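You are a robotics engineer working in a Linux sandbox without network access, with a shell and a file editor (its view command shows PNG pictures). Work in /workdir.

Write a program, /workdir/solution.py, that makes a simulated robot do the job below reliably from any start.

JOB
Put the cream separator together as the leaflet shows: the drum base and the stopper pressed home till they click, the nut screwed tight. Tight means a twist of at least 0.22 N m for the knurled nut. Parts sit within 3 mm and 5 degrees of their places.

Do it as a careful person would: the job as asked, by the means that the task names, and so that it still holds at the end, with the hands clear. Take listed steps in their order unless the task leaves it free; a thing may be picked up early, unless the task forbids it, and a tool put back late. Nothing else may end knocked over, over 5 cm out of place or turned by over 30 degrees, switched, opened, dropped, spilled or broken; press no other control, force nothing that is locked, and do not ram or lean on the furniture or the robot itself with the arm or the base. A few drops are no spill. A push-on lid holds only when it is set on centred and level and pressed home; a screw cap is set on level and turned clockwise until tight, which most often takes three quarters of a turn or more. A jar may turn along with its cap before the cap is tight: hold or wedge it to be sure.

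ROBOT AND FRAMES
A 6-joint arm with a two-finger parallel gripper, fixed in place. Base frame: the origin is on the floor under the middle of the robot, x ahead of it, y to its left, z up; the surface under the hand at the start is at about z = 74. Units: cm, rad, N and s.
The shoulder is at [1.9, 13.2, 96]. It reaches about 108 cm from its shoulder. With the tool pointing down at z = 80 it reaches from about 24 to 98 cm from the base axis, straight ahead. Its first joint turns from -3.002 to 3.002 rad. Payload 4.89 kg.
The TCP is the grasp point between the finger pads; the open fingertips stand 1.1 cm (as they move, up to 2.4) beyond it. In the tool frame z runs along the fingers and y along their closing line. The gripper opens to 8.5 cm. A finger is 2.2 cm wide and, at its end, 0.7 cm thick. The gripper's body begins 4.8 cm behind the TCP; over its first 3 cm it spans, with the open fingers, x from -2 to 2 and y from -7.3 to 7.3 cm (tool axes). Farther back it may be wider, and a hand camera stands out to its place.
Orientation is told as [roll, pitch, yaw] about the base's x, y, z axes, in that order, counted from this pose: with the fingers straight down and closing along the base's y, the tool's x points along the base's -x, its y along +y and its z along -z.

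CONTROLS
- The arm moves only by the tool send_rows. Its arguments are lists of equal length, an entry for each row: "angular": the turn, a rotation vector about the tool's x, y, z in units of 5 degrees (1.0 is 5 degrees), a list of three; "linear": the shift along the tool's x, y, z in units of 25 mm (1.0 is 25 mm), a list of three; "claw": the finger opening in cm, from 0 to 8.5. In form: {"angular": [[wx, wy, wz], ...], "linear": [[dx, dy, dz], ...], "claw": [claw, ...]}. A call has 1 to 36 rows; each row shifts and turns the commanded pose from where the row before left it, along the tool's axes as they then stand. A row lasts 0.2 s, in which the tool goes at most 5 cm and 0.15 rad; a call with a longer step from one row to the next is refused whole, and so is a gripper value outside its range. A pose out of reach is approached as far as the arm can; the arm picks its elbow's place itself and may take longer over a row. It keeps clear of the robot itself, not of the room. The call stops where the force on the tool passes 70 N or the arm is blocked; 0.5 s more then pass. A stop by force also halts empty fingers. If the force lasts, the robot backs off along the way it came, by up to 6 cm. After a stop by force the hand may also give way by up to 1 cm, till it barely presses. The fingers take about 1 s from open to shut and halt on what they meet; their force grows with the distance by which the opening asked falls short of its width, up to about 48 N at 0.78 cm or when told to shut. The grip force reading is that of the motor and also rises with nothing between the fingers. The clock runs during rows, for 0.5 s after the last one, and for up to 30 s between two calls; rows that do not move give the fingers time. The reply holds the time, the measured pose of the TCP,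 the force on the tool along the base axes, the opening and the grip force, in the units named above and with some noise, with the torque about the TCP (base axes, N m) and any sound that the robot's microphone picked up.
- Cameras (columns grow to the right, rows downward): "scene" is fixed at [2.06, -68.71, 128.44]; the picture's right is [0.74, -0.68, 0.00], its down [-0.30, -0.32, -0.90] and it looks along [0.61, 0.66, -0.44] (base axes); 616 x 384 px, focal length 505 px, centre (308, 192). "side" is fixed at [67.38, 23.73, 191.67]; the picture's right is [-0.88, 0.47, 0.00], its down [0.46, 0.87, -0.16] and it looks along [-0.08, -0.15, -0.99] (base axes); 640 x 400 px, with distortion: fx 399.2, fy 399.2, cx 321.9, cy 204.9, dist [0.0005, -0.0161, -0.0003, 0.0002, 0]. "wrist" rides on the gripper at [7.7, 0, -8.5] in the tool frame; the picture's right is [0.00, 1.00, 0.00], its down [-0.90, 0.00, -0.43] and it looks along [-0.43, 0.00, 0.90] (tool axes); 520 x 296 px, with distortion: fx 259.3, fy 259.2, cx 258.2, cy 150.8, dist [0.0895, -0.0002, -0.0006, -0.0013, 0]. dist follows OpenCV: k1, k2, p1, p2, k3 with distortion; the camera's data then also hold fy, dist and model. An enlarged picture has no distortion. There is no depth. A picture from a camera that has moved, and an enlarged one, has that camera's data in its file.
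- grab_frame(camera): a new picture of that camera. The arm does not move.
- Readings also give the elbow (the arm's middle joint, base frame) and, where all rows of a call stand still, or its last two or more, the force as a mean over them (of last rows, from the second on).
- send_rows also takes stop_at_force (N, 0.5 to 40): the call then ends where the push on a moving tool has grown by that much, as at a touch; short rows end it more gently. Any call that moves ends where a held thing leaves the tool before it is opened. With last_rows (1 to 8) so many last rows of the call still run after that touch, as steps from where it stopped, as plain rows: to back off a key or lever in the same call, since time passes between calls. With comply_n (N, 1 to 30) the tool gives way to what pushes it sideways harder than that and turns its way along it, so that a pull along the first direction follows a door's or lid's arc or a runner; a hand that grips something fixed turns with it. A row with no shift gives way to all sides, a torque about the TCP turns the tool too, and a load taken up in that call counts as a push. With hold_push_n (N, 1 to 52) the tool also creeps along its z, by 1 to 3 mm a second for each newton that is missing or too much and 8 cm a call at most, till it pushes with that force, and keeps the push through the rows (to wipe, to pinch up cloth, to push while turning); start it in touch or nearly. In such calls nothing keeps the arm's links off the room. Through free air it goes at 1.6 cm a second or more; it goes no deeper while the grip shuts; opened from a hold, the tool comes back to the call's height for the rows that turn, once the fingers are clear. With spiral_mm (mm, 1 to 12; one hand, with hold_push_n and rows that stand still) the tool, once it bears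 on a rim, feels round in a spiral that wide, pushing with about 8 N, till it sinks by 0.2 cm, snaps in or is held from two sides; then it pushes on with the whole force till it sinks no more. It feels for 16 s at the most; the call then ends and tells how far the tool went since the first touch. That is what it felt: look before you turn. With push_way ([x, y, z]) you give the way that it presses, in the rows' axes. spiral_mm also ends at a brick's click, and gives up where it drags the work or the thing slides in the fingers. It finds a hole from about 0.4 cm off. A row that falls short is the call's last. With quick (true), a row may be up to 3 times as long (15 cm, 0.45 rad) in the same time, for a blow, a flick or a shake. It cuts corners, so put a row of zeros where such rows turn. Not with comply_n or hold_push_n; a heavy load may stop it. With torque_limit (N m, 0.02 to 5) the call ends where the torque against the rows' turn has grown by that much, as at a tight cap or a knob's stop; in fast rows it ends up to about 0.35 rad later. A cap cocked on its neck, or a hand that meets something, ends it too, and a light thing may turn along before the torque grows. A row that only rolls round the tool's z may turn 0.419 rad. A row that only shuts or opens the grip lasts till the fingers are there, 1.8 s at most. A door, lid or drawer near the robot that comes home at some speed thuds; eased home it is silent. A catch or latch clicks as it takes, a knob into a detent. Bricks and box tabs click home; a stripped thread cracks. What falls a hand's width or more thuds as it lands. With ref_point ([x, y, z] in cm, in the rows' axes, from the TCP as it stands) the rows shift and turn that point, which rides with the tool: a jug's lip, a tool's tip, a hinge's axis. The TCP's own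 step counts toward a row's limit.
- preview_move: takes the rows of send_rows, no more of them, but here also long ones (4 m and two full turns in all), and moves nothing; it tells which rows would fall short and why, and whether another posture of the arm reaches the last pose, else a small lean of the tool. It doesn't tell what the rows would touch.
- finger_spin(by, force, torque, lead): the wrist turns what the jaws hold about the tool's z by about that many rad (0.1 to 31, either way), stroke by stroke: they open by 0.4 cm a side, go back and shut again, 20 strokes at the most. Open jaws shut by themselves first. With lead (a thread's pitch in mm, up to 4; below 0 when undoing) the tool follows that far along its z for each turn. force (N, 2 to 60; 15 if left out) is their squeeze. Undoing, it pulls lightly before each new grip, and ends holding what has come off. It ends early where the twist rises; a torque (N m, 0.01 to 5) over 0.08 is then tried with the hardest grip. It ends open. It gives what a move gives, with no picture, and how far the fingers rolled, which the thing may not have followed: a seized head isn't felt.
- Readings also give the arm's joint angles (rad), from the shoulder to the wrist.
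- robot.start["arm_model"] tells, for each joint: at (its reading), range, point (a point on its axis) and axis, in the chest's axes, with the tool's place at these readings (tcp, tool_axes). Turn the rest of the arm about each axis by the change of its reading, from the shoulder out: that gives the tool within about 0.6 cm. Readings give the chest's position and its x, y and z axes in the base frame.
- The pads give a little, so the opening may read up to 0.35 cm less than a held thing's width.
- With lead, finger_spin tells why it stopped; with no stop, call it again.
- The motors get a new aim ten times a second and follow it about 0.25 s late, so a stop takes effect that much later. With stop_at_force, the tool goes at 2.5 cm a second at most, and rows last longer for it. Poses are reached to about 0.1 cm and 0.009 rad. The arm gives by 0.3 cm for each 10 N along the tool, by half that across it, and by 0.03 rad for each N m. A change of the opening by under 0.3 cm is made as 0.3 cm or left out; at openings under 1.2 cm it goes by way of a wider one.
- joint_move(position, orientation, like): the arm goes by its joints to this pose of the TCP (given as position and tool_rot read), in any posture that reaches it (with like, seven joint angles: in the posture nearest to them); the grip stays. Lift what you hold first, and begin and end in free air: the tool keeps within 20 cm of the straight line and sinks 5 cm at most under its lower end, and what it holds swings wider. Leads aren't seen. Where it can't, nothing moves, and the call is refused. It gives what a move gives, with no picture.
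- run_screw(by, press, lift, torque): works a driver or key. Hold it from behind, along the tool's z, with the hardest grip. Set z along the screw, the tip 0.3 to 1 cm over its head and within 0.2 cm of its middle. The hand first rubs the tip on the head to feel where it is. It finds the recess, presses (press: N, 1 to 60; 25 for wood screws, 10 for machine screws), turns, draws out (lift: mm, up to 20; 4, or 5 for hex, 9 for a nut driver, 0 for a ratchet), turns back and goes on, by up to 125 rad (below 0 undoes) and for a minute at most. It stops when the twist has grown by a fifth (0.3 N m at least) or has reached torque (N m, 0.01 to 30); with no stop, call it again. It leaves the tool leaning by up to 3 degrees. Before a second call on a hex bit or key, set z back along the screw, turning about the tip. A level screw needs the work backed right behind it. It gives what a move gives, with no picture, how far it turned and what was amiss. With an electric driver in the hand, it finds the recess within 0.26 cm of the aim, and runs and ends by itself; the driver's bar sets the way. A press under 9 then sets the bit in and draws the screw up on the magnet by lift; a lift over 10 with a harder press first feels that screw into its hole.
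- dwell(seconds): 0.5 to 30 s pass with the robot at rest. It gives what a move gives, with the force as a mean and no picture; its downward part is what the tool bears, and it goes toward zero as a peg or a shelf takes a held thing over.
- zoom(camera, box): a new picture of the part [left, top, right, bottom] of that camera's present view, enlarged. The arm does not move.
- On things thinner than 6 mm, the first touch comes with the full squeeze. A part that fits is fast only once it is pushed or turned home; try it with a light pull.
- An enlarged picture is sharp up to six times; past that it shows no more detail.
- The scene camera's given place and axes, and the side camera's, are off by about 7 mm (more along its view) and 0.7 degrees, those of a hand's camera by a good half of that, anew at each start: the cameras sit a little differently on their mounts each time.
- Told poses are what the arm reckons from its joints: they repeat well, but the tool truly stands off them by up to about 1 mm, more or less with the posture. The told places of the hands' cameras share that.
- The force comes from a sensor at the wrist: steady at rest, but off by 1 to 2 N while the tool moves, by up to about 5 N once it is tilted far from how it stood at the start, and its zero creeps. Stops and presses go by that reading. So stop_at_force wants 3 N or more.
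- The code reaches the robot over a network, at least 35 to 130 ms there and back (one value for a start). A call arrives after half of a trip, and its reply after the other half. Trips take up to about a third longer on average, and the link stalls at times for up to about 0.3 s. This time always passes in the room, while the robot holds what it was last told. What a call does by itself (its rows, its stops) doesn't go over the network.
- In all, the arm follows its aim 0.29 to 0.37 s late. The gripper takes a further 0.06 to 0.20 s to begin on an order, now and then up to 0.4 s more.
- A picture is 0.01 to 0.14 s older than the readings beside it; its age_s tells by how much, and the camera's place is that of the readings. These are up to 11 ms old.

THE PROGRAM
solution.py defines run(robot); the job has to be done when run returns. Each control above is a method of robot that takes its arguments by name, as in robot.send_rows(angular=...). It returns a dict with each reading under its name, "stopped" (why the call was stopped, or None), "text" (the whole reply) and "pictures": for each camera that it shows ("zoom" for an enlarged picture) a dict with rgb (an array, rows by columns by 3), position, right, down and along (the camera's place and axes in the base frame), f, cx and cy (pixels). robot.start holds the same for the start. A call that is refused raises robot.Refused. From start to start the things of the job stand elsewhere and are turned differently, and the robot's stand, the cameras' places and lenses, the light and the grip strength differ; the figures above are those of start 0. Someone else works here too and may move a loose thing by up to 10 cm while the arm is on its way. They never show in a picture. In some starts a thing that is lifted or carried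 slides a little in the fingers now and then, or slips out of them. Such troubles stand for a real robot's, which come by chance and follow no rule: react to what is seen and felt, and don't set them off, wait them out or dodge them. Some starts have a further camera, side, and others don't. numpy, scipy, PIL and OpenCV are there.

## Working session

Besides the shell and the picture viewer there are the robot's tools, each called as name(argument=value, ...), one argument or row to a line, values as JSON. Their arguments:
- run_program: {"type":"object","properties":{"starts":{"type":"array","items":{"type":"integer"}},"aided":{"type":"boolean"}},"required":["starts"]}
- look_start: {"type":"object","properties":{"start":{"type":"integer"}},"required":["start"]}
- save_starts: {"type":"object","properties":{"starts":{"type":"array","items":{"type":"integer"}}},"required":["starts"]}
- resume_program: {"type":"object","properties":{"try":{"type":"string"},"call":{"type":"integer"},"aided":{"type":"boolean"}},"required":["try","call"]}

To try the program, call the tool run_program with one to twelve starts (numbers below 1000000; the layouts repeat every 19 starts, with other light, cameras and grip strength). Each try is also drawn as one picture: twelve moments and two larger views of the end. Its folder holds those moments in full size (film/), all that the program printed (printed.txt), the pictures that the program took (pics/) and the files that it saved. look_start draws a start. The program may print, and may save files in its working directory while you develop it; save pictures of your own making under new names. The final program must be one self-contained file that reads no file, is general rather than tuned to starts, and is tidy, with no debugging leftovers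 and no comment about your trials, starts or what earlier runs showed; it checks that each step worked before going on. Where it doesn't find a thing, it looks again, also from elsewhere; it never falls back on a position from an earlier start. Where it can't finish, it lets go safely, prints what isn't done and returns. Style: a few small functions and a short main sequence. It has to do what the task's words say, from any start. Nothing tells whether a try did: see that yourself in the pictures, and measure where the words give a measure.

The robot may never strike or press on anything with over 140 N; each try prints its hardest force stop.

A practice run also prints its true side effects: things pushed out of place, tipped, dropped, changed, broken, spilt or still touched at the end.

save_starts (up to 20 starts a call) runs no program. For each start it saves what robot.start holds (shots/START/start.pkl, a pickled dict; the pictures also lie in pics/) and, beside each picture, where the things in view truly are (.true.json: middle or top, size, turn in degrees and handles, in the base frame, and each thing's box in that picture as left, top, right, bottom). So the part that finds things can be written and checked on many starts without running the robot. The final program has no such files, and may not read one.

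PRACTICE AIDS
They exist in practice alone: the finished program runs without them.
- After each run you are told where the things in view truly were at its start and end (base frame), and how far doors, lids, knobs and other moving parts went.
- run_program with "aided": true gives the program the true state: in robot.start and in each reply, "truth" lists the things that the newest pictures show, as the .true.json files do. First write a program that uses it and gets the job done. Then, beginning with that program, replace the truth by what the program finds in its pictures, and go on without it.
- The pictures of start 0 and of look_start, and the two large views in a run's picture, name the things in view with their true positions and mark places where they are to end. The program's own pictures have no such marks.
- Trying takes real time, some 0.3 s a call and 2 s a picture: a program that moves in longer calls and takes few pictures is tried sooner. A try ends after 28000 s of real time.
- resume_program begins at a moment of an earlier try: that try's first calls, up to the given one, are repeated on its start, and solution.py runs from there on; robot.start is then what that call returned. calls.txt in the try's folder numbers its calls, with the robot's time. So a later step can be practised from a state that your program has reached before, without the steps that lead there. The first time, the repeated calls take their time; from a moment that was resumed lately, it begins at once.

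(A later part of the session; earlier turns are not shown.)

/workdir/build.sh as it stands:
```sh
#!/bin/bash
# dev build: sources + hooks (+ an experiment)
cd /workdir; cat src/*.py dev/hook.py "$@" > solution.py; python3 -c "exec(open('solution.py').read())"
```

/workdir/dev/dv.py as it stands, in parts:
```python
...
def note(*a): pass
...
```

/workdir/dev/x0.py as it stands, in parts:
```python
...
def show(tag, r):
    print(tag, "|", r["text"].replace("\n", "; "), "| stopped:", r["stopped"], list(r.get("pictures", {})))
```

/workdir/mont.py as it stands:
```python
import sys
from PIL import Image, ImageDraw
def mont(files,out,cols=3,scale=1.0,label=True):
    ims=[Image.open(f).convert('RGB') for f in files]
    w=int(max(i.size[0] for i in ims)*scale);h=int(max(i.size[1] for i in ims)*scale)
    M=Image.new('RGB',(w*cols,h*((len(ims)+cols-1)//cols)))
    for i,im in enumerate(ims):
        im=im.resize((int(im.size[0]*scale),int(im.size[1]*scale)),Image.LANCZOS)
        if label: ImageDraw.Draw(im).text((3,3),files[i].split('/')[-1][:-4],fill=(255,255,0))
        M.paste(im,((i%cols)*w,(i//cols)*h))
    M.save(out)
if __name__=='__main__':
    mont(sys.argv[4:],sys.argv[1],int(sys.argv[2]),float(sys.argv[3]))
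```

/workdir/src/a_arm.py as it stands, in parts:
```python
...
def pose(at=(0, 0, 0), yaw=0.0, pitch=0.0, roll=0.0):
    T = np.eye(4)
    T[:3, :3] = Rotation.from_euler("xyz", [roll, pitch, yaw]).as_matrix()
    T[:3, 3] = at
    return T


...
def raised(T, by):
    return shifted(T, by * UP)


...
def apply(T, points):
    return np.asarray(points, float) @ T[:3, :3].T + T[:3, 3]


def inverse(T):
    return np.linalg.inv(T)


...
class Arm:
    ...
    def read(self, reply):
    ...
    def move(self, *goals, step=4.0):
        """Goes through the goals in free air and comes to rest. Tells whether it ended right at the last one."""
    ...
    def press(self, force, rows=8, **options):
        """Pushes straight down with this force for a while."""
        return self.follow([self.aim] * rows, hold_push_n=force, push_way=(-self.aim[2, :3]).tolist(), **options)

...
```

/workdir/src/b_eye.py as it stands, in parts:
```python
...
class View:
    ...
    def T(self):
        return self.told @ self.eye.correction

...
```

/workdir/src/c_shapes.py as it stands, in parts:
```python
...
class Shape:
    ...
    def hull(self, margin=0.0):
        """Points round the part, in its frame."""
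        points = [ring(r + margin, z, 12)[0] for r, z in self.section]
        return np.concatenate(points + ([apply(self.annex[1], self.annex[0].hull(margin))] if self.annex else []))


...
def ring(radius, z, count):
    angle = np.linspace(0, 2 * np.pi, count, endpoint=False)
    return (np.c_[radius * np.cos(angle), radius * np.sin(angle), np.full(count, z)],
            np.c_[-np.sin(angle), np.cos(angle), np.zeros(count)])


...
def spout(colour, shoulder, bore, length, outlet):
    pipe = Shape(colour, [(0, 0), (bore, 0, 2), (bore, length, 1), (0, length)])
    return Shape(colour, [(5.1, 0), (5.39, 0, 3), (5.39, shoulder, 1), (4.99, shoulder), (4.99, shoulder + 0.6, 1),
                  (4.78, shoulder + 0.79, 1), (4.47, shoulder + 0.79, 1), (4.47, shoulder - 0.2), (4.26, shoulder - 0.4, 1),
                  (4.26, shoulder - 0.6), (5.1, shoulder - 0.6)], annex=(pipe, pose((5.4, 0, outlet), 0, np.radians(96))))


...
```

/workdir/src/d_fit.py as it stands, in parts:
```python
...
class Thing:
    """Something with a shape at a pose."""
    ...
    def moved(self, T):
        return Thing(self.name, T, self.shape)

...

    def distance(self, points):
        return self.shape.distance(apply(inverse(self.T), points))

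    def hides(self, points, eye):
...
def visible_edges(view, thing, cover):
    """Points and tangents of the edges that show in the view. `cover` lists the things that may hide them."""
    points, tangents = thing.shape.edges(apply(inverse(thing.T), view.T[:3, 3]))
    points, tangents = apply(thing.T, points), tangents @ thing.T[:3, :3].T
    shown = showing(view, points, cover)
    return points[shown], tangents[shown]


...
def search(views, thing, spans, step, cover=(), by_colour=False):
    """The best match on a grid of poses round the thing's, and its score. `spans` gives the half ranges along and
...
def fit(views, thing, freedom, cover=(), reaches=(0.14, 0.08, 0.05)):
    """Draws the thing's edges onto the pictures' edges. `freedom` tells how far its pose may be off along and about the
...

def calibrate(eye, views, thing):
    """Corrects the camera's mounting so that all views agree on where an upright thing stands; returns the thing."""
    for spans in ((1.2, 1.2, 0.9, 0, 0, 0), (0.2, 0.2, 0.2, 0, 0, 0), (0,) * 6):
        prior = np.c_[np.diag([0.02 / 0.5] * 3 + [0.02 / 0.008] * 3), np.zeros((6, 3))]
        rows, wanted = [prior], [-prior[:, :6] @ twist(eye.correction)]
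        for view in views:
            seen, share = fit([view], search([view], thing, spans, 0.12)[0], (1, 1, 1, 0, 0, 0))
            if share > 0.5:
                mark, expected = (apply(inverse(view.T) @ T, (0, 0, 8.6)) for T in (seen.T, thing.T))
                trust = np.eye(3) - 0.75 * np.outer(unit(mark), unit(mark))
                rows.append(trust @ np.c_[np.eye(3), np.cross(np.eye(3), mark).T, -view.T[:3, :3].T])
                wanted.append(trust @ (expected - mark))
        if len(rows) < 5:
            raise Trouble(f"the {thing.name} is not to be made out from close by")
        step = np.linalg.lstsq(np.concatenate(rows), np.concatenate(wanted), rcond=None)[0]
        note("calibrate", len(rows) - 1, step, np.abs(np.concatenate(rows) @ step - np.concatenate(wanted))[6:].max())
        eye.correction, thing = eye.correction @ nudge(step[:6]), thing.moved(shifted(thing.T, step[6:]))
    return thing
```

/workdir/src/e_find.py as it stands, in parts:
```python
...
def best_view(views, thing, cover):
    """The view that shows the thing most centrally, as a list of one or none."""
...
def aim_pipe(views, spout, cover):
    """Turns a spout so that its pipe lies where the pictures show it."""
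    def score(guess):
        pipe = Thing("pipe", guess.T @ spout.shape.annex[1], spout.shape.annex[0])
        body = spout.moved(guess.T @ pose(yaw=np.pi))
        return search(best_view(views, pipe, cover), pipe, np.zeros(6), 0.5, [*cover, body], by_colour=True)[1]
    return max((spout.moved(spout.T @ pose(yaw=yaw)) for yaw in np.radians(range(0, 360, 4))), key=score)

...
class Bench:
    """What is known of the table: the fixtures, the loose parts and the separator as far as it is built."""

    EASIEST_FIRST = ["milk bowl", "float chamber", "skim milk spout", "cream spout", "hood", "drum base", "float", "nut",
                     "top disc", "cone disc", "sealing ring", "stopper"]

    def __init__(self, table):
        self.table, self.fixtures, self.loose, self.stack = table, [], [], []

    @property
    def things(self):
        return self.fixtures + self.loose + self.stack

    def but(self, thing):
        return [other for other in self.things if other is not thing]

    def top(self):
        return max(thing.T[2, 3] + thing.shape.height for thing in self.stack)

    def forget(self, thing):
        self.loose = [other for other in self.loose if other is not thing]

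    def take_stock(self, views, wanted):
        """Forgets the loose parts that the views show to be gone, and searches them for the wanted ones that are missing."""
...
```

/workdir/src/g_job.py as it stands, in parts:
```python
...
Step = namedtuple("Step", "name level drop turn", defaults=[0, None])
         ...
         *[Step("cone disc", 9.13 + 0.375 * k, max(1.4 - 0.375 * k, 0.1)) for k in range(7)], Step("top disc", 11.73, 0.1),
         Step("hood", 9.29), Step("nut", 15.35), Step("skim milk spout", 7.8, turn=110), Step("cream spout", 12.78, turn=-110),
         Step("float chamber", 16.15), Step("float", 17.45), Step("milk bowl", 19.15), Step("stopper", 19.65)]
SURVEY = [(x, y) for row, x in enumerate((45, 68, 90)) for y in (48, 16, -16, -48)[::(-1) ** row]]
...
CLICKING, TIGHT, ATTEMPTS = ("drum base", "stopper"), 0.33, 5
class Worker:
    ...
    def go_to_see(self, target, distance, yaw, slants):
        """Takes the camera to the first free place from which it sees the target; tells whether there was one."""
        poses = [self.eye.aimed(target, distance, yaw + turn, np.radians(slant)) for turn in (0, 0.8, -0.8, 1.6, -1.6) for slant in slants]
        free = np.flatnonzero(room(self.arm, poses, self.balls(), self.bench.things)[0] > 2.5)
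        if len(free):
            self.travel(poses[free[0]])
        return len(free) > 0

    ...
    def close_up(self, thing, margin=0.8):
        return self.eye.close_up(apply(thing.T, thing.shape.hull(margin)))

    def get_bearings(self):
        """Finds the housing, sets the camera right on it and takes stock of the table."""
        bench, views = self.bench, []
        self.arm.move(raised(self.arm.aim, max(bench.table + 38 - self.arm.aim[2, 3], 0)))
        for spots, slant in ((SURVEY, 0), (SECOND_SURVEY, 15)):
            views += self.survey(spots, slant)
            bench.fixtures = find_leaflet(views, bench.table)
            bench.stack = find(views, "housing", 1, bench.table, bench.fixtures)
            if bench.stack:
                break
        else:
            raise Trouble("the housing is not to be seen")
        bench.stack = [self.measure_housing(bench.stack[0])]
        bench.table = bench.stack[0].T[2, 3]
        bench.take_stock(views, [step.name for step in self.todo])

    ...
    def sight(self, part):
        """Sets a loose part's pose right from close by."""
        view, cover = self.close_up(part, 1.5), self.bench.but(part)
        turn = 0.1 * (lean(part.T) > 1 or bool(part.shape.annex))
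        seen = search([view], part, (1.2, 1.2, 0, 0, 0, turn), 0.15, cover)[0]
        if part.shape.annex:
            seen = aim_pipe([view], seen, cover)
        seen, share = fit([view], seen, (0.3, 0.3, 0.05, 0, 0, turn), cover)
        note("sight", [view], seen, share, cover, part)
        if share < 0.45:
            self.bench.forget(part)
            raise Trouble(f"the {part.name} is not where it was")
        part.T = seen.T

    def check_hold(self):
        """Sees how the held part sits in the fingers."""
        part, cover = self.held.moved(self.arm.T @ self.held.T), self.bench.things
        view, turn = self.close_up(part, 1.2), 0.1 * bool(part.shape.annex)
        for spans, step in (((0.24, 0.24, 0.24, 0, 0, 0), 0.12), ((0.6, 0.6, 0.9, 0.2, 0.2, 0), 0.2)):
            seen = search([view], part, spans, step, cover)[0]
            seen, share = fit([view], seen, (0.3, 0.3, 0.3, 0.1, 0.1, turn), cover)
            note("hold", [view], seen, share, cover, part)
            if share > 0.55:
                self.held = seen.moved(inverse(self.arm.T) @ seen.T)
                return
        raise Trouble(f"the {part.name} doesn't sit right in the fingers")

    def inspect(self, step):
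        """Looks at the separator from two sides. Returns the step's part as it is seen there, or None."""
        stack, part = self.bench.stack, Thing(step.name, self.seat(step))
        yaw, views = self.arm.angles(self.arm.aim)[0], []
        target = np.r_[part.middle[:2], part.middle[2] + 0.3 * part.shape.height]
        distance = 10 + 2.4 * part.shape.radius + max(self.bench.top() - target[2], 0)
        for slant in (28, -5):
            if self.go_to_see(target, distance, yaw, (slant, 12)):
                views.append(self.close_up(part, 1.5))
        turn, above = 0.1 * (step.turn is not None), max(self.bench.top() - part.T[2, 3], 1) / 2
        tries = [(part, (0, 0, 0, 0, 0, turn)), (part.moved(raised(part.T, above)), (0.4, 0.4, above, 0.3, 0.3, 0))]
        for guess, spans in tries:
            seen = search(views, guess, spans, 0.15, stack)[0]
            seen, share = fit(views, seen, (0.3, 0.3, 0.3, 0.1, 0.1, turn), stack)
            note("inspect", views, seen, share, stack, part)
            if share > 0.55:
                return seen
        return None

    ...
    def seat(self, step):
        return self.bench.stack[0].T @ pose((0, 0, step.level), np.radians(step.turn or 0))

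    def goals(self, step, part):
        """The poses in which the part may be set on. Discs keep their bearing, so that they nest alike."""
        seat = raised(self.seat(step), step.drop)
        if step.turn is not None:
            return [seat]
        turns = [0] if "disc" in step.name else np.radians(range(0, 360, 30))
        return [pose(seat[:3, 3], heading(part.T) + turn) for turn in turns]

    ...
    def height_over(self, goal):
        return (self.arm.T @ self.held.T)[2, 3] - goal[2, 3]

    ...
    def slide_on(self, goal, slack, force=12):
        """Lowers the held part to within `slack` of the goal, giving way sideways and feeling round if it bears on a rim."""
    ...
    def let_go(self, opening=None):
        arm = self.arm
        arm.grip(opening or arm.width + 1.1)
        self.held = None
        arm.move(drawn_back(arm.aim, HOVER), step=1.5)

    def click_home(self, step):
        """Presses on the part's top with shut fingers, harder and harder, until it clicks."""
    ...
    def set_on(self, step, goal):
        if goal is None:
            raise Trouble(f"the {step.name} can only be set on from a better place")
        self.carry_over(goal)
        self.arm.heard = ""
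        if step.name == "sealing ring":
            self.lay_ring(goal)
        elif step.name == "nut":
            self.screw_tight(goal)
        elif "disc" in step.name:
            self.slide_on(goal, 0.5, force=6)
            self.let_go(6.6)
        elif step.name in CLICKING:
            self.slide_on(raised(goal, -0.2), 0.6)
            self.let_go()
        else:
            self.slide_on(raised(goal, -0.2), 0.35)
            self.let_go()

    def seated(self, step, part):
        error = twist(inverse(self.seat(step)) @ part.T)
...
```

```bash
cd /workdir && grep -v "cone disc" runs/024_start0/printed.txt | cut -c1-220 | head -90
```

```text
   calibrate 12 [-0.208, 0.3378, -0.5009, 0.001, -0.003, -0.0011, 0.3226, -0.3746, 0.4518] 0.04
   calibrate 12 [0.0024, 0.002, -0.0006, 0.0, -0.0, -0.0, 0.0, -0.0002, -0.0006] 0.04
   calibrate 12 [0.0001, 0.0001, -0.0001, 0.0, -0.0, -0.0, 0.0, -0.0, -0.0] 0.04
corr [-0.2056, 0.34, -0.5016, 0.001, -0.003, -0.0011] housing [54.01, 5.01, 74.04, 0.02, -0.04, -0.1] loose 18 t 102.1
#1 sight drum base 0.88 d [-0.03, -0.1, -0.07] rot [0.0, 0.0, 0.0]
#2 hold drum base 0.82 d [-0.06, 0.01, -0.06] rot [0.2, 0.0, -0.0]
#3 hold drum base 0.79 d [-0.0, -0.01, -0.0] rot [-0.1, -0.1, 0.0]
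   lowered 0.34 [t150 F[0.1, -0.4, 1.4] w1.80 stopped in row 9: the force on the tool changed by as much as was aske ]
   click 15 0.05 [t161 F[-1.6, 0.4, 15.1] w0.00  ]
   click 25 0.02 [t164 F[-1.7, 0.1, 25.1] w0.00  ]
   click 35 -0.06 [t166 F[-4.7, -0.5, 34.8] w0.00  ['heard: snap']]
#5 inspect drum base 0.78 d [-0.02, -0.01, 0.05] rot [-0.0, -0.1, -0.0]
#6 sight sealing ring 0.83 d [0.13, -0.07, 0.04] rot [-0.0, 0.0, -0.0]
#7 hold sealing ring 0.93 d [-0.09, 0.28, -0.02] rot [0.3, 0.4, -0.0]
#8 hold sealing ring 0.92 d [0.02, 0.04, -0.0] rot [-0.3, -0.1, -0.0]
   ring -0.30 [t200 F[-1.8, -1.4, 0.1] w0.40  ]
#10 inspect sealing ring 0.73 d [0.13, -0.04, 0.04] rot [0.3, -0.0, 0.0]
   lowered 0.11 [t233 F[0.1, 0.2, 0.7] w5.52  ]
   lowered 0.06 [t264 F[1.0, 0.6, 2.2] w5.47  ]
   lowered -0.03 [t296 F[0.0, 0.0, 0.9] w5.52  ]
   lowered 0.09 [t329 F[0.1, 0.0, 0.5] w5.52  ]
   lowered 0.05 [t362 F[-0.2, -0.5, 1.1] w5.52  ]
   lowered 0.58 [t395 F[-0.5, 0.0, 0.4] w5.40 stopped in row 15: the force on the tool changed by as much as was ask ]
   pressed 0.45 [t397 F[-2.5, 0.6, 5.5] w5.40  ]
   lowered 0.04 [t432 F[-0.4, -0.2, 0.9] w5.52  ]
#47 sight top disc 0.76 d [-0.02, -0.06, 0.03] rot [0.0, 0.0, 0.0]
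#48 hold top disc 0.68 d [-0.05, -0.03, 0.08] rot [0.3, 0.5, 0.0]
#49 hold top disc 0.74 d [0.03, 0.01, 0.03] rot [0.4, -0.1, 0.0]
   lowered 0.01 [t461 F[0.5, 0.3, 2.5] w5.52  ]
#51 inspect top disc 0.67 d [0.05, -0.0, 0.02] rot [-0.6, 0.6, 0.0]
#52 sight hood 0.84 d [-0.01, -0.07, 0.04] rot [-0.0, -0.0, 0.0]
#53 hold hood 0.88 d [-0.06, -0.0, 0.07] rot [0.1, -0.0, 0.0]
Going over it again, as the arm was stopped on its way: stopped in row 6: the held thing left the tool; the commanded pose is now the measured one.
   trouble [t483 F[-0.1, 0.5, -0.1] w0.00 stopped in row 6: the held thing left the tool; the commanded pose is  ['heard: thud']]
#54 sight hood 0.85 d [-0.01, -0.06, 0.01] rot [0.0, 0.0, -0.0]
#55 hold hood 0.90 d [-0.07, 0.05, -0.02] rot [0.0, -0.0, 0.0]
#56 hold hood 0.83 d [0.01, -0.01, 0.02] rot [0.1, -0.1, -0.0]
   lowered 0.25 [t515 F[0.1, 0.0, 1.0] w3.60 stopped in row 20: the force on the tool changed by as much as was ask ]
#58 inspect hood 0.81 d [0.02, 0.03, 0.06] rot [0.0, -0.1, -0.0]
#59 sight nut 0.81 d [0.05, -0.05, 0.01] rot [-0.0, -0.0, 0.0]
#60 hold nut 0.86 d [-0.04, 0.01, 0.06] rot [-0.0, -0.2, 0.0]
#61 hold nut 0.79 d [-0.01, -0.0, 0.04] rot [-0.2, -0.1, -0.0]
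   nut on 0.91 [t543 F[0.3, -0.5, 1.6] w3.40 stopped in row 6: the force on the tool changed by as much as was aske ]
   spun 0.47 [t613 F[-0.2, 0.1, 0.0] w5.08  ['fingers rolled: 18.85', 'strokes: 7']]
   spun 0.12 [t680 F[-0.5, 0.2, 0.1] w5.08  ['fingers rolled: 15.708', 'strokes: 6']]
   spun 0.12 [t705 F[0.1, 0.1, 0.2] w4.99 the twist at the wrist rose to the torque asked for ['fingers rolled: 1.379', 'strokes: 3']]
#63 inspect nut 0.74 d [-0.02, -0.02, 0.03] rot [0.3, -0.1, 0.0]
#64 sight skim milk spout 0.72 d [-0.05, -0.04, 0.13] rot [0.0, -0.0, -68.3]
#65 hold skim milk spout 0.78 d [-0.39, -0.21, 0.11] rot [0.3, 0.4, -0.1]
Going over it again, as the arm was stopped on its way: stopped in row 5: the held thing left the tool; the commanded pose is now the measured one.
   trouble [t734 F[-0.9, 0.3, -0.6] w0.00 stopped in row 5: the held thing left the tool; the commanded pose is  ]
#66 sight skim milk spout 0.76 d [-0.05, -0.07, 0.12] rot [-0.1, -0.0, 114.1]
#67 hold skim milk spout 0.80 d [-0.11, 0.22, -0.0] rot [0.0, -0.1, -0.0]
#68 hold skim milk spout 0.79 d [-0.11, -0.02, -0.02] rot [-0.1, 0.1, 0.1]
   lowered 0.27 [t783 F[-0.9, 0.2, 0.8] w0.60 stopped in row 24: the force on the tool changed by as much as was ask ]
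#70 inspect skim milk spout 0.48 d [0.05, 0.01, 0.02] rot [-0.2, 1.0, -4.3]
#72 inspect skim milk spout 0.77 d [0.18, 0.01, 0.06] rot [-0.2, -0.3, -0.0]
#73 sight cream spout 0.84 d [-0.04, -0.06, 0.12] rot [-0.0, 0.0, -0.4]
#74 hold cream spout 0.85 d [-0.02, -0.05, 0.03] rot [-0.0, -0.1, 0.8]
#75 hold cream spout 0.89 d [-0.0, 0.03, 0.01] rot [-0.1, -0.0, 0.0]
   lowered 0.29 [t819 F[0.4, 0.1, 0.7] w0.55 stopped in row 14: the force on the tool changed by as much as was ask ]
#77 inspect cream spout 0.83 d [0.06, 0.01, 0.13] rot [0.1, -0.2, -0.0]
#78 sight float chamber 0.85 d [-0.03, -0.04, -0.15] rot [-0.0, 0.0, -0.0]
#79 hold float chamber 0.90 d [0.03, -0.04, -0.11] rot [0.0, -0.1, 0.0]
#80 hold float chamber 0.86 d [0.02, -0.02, -0.0] rot [0.1, -0.0, 0.0]
   lowered 0.30 [t848 F[-0.3, 0.2, 0.5] w0.36 stopped in row 8: the force on the tool changed by as much as was aske ]
#82 inspect float chamber 0.90 d [0.03, 0.02, 0.14] rot [0.1, -0.2, -0.0]
#83 sight float 0.66 d [-0.05, -0.05, 0.05] rot [0.0, -0.0, 0.0]
#84 hold float 0.87 d [-0.04, 0.01, 0.06] rot [0.1, -0.3, 0.0]
#85 hold float 0.83 d [0.01, 0.05, 0.01] rot [0.1, -0.1, 0.0]
   lowered 0.33 [t880 F[-0.7, -0.2, 1.2] w4.72 stopped in row 11: the force on the tool changed by as much as was ask ]
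#87 inspect float 0.87 d [0.06, -0.01, 0.15] rot [0.0, -0.5, 0.0]
#88 sight milk bowl 0.94 d [0.03, -0.01, -0.06] rot [-0.0, 0.0, -0.0]
#89 hold milk bowl 0.99 d [-0.24, -0.14, -0.04] rot [-0.3, -0.0, -0.0]
#90 hold milk bowl 0.94 d [0.05, -0.0, -0.03] rot [-0.0, 0.0, 0.0]
   lowered 0.33 [t912 F[0.0, 0.4, 0.6] w0.40 stopped in row 8: the force on the tool changed by as much as was aske ]
#92 inspect milk bowl 0.95 d [-0.05, 0.08, 0.14] rot [0.1, -0.2, 0.0]
#93 sight stopper 0.71 d [-0.05, -0.16, 0.0] rot [0.0, -0.0, 0.0]
#94 hold stopper 0.76 d [0.0, -0.03, 0.25] rot [-1.0, -0.9, -0.0]
#95 hold stopper 0.75 d [0.03, 0.0, 0.01] rot [0.4, 0.3, -0.0]
   lowered 1.08 [t949 F[-0.1, -0.2, 0.9] w2.33 stopped in row 17: the force on the tool changed by as much as was ask ]
   pressed 1.06 [t951 F[0.5, -0.5, 11.3] w2.33  ]
   on 0.97 [t952 F[0.3, -1.1, 4.1] w2.33 stopped in row 3: the force on the tool changed by as much as was aske ['heard: snap']]
   pressed 0.91 [t970 F[-1.9, 0.2, 9.9] w2.33  ['the tool went since the first touch: [-0.06, 0.31, -0.06]']]
   on 0.91 [t970 F[0.2, -0.6, 0.5] w2.33 stopped in row 1: the force on the tool changed by as much as was aske ]
Going over it again, as the stopper doesn't go onto its seat.
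   trouble [t970 F[0.2, -0.6, 0.5] w2.33 stopped in row 1: the force on the tool changed by as much as was aske ]
Going over it again, as the stopper is not to be seen.
   trouble [t1118 F[0.4, 0.0, 0.3] w3.52  ]
Going over it again, as the stopper is not to be seen.
```

View /workdir/runs/024_start0/film.png

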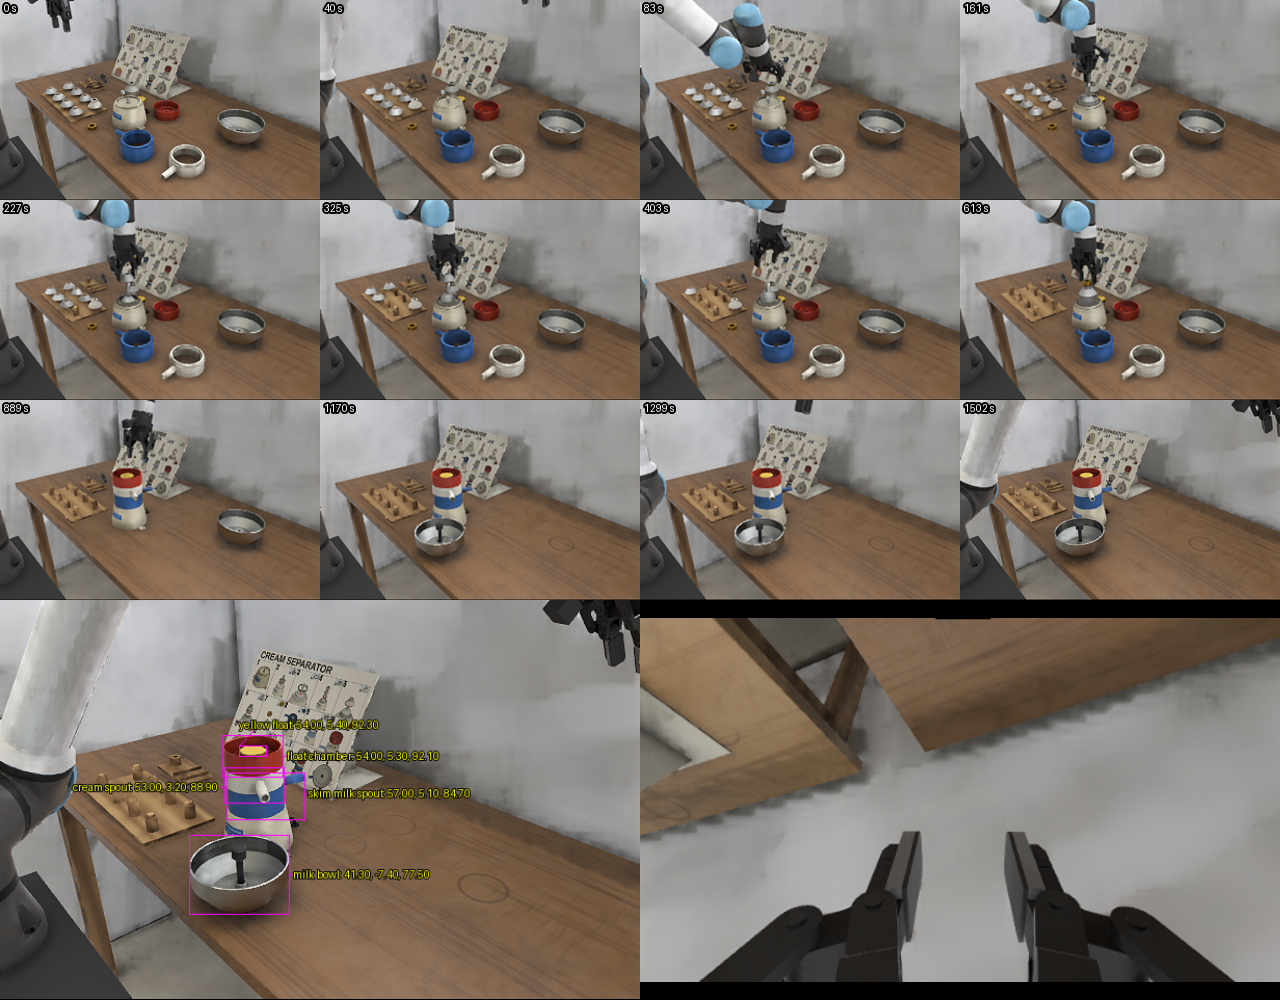

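```bash
cd /workdir && d=runs/024_start0; python3 mont.py pics/a.png 3 1 $d/d064.jpg $d/d065.jpg $d/d066.jpg $d/d067.jpg $d/d069.jpg $d/d070.jpg $d/d073.jpg $d/d076.jpg $d/d077.jpg $d/d093.jpg $d/d094.jpg $d/d095.jpg; grep -n "" $d/calls.txt | sed -n '268,276p' | cut -c1-250
```

```text
268:268 539.9 s send_rows
269:269 540.0 s zoom
270:270 541.4 s send_rows
271:271 543.1 s send_rows
272:272 613.1 s finger_spin
273:273 679.6 s finger_spin
274:274 704.9 s finger_spin
275:275 706.5 s send_rows
276:276 708.6 s send_rows
```

View /workdir/pics/a.png

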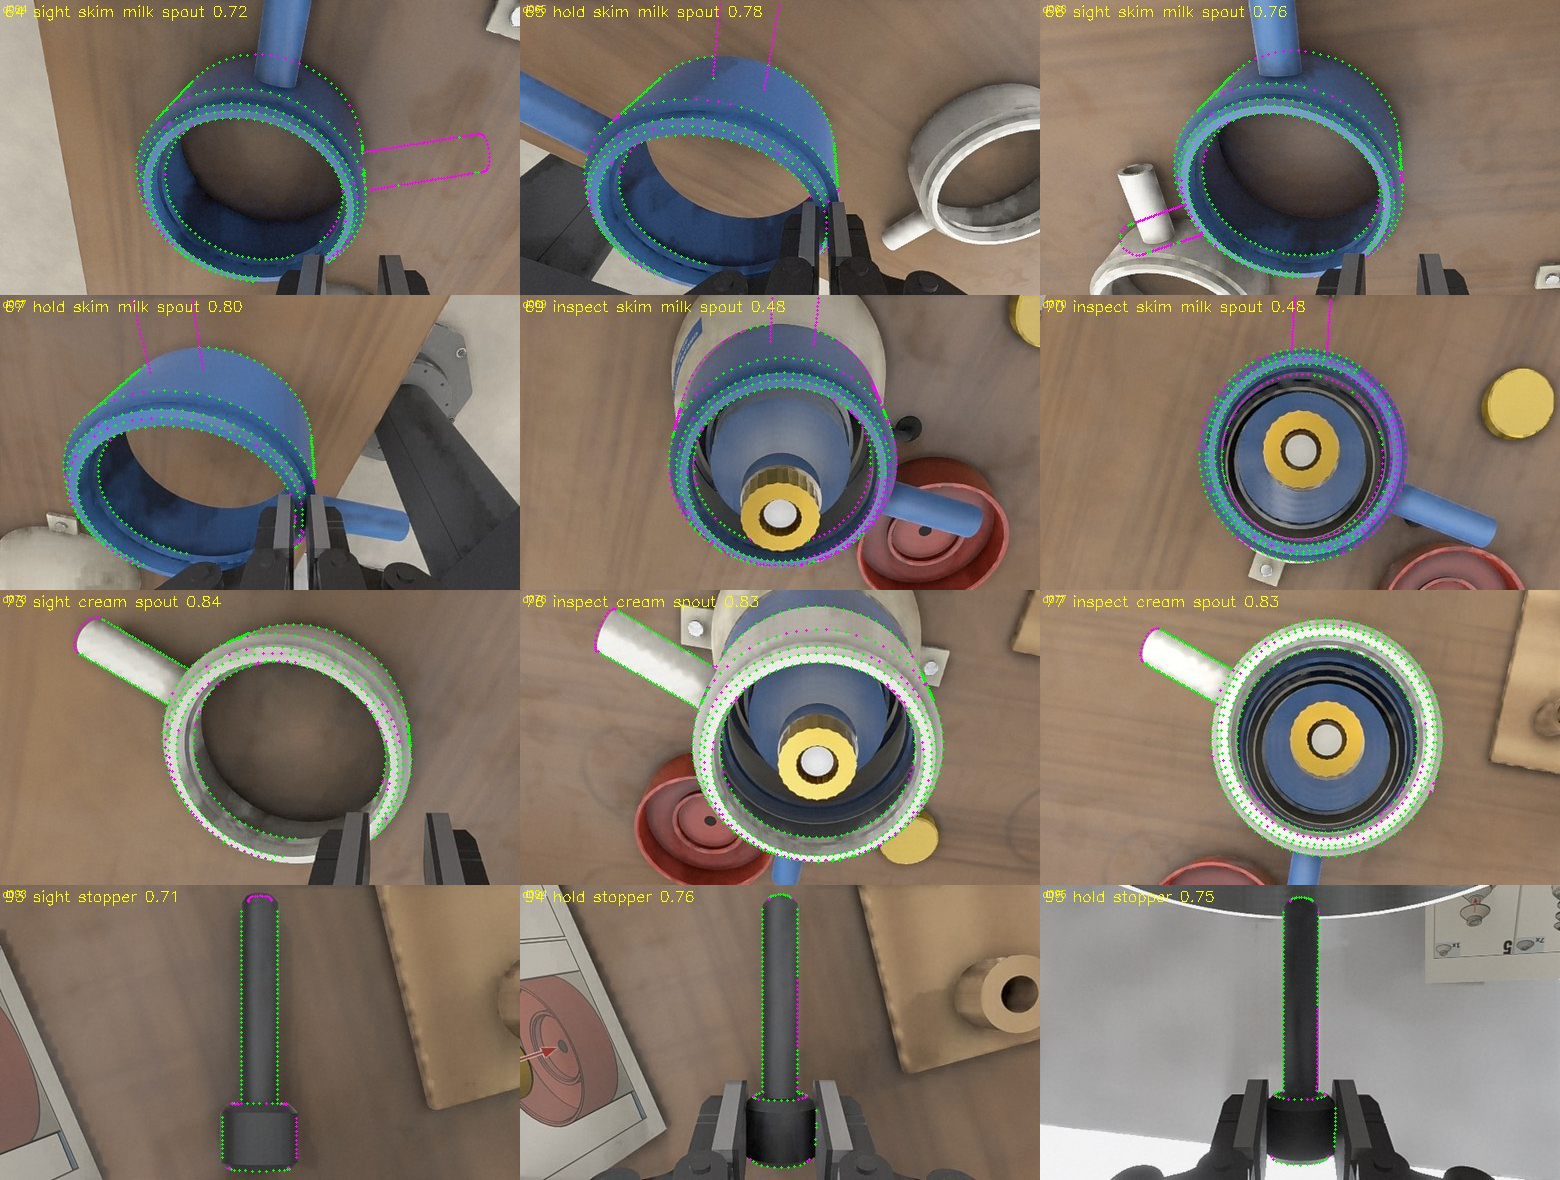

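```bash
cd /workdir && python3 - <<'E'
import re
def sub(f,a,b,n=1):
    s=open(f).read(); assert s.count(a)>=1,(f,a); open(f,'w').write(s.replace(a,b) if n==0 else s.replace(a,b,n))
# pipe logic
sub('src/d_fit.py','''    def distance(self, points):
        return self.shape.distance(apply(inverse(self.T), points))
''','''    @property
    def pipe(self):
        return Thing("pipe", self.T @ self.shape.annex[1], self.shape.annex[0])

    def distance(self, points):
        return self.shape.distance(apply(inverse(self.T), points))
''')
sub('src/d_fit.py','''def calibrate(''','''def match(views, guess, spans, step, freedom, cover):
    """Searches and fits. A spout doesn't count as found if its pipe is missing where it should show."""
    seen, share = fit(views, search(views, guess, spans, step, cover)[0], freedom, cover)
    if seen.shape.annex and sum(len(visible_edges(view, seen.pipe, [seen, *cover])[0]) for view in views) > 40:
        share = min(share, 1.5 * fit(views, seen.pipe, (0.1, 0.1, 0.1, 0, 0, 0), [seen, *cover])[1])
    return seen, share


def calibrate(''')
sub('src/e_find.py','''        pipe = Thing("pipe", guess.T @ spout.shape.annex[1], spout.shape.annex[0])
        body = spout.moved(guess.T @ pose(yaw=np.pi))
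        return search(best_view(views, pipe, cover), pipe, np.zeros(6), 0.5, [*cover, body], by_colour=True)[1]
''','''        body = spout.moved(guess.T @ pose(yaw=np.pi))
        return search(best_view(views, guess.pipe, cover), guess.pipe, np.zeros(6), 0.5, [*cover, body], by_colour=True)[1]
''')
g='src/g_job.py'
sub(g,'''        seen = search([view], part, (1.2, 1.2, 0, 0, 0, turn), 0.15, cover)[0]
        if part.shape.annex:
            seen = aim_pipe([view], seen, cover)
        seen, share = fit([view], seen, (0.3, 0.3, 0.05, 0, 0, turn), cover)
''','''        seen, share = match([view], part, (1.2, 1.2, 0, 0, 0, turn), 0.15, (0.3, 0.3, 0.05, 0, 0, turn), cover)
''')
sub(g,'''            seen = search([view], part, spans, step, cover)[0]
            seen, share = fit([view], seen, (0.3, 0.3, 0.3, 0.1, 0.1, turn), cover)
''','''            seen, share = match([view], part, spans, step, (0.3, 0.3, 0.3, 0.1, 0.1, turn), cover)
''')
sub(g,'''        distance = 10 + 2.4 * part.shape.radius + max(self.bench.top() - target[2], 0)
        for slant in (28, -5):
            if self.go_to_see(target, distance, yaw, (slant, 12)):
                views.append(self.close_up(part, 1.5))
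        turn, above = 0.1 * (step.turn is not None), max(self.bench.top() - part.T[2, 3], 1) / 2
        tries = [(part, (0, 0, 0, 0, 0, turn)), (part.moved(raised(part.T, above)), (0.4, 0.4, above, 0.3, 0.3, 0))]
        for guess, spans in tries:
            seen = search(views, guess, spans, 0.15, stack)[0]
            seen, share = fit(views, seen, (0.3, 0.3, 0.3, 0.1, 0.1, turn), stack)
''','''        reach = np.abs(part.shape.hull()[:, 0]).max()
        for slant in (28, -5):
            if self.go_to_see(target, 10 + 2.4 * reach + max(self.bench.top() - target[2], 0), yaw, (slant, 12)):
                views.append(self.close_up(part, 1.5))
        if step.turn is not None:
            part = aim_pipe([self.eye.close_up(part.middle + ring(reach + 2, 0, 12)[0])], part, stack)
        turn, above = 0.1 * (step.turn is not None), max(self.bench.top() - part.T[2, 3], 1) / 2
        tries = [(part, (0.15, 0.15, 0, 0, 0, turn)), (part.moved(raised(part.T, above)), (0.4, 0.4, above, 0.3, 0.3, 0))]
        for guess, spans in tries:
            seen, share = match(views, guess, spans, 0.15, (0.3, 0.3, 0.3, 0.1, 0.1, turn), stack)
''')
sub(g,'''Step("skim milk spout", 7.8, turn=110), Step("cream spout", 12.78, turn=-110),
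         Step("float chamber", 16.15), Step("float", 17.45), Step("milk bowl", 19.15), Step("stopper", 19.65)]''',
'''Step("skim milk spout", 7.82, turn=110), Step("cream spout", 12.85, turn=-110),
         Step("float chamber", 16.25), Step("float", 17.57), Step("milk bowl", 19.27), Step("stopper", 20.3)]''')
sub(g,'''        seat = raised(self.seat(step), step.drop)
''','''        seat = raised(self.seat(step), step.drop)
        if step.name == "stopper":
            seat[:2, 3] = self.bench.stack[-1].T[:2, 3]
''')
sub(g,'''            self.slide_on(raised(goal, -0.2), 0.6)
            self.let_go()
''','''            self.slide_on(raised(goal, -0.2), 0.6)
            self.arm.press(18, 6, comply_n=2)
            note("in hand", self.height_over(goal), self.arm)
            self.let_go()
            if "snap" not in self.arm.heard:
                self.click_home(step)
''')
sub(g,'''                    if step.name in CLICKING:
                        self.click_home(step)
''','')
sub(g,'''        self.arm.move(raised(self.arm.aim, max(bench.table + 38 - self.arm.aim[2, 3], 0)))
''','''        self.arm.claw = 8.5
        self.arm.move(raised(self.arm.aim, max(bench.table + 38 - self.arm.aim[2, 3], 0)))
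''')
E
./build.sh; ls -la --time-style=full-iso runs/024_start0 | head -8; ls -la --time-style=full-iso runs/024_start0/pics | sed -n '4p;$p'
```

```text
total 4572
drwxr-xr-x  4 agent agent    4096 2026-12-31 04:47:26.221878486 +0000 .
drwxr-xr-x 34 agent agent    4096 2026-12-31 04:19:27.433807678 +0000 ..
-rw-r--r--  1 agent agent    5668 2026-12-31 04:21:27.128828471 +0000 bench.pkl
-rw-r--r--  1 agent agent   12863 1970-01-01 00:00:00.000000000 +0000 calls.txt
-rw-r--r--  1 agent agent   30094 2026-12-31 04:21:46.961813563 +0000 d001.jpg
-rw-r--r--  1 agent agent   31572 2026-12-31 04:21:53.651326101 +0000 d002.jpg
-rw-r--r--  1 agent agent   31885 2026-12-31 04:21:57.657814014 +0000 d003.jpg
-rw-r--r-- 1 agent agent    196 1970-01-01 00:00:00.000000000 +0000 000_scene.json
-rw-r--r-- 1 agent agent 181344 1970-01-01 00:00:00.000000000 +0000 686_zoom.png
```

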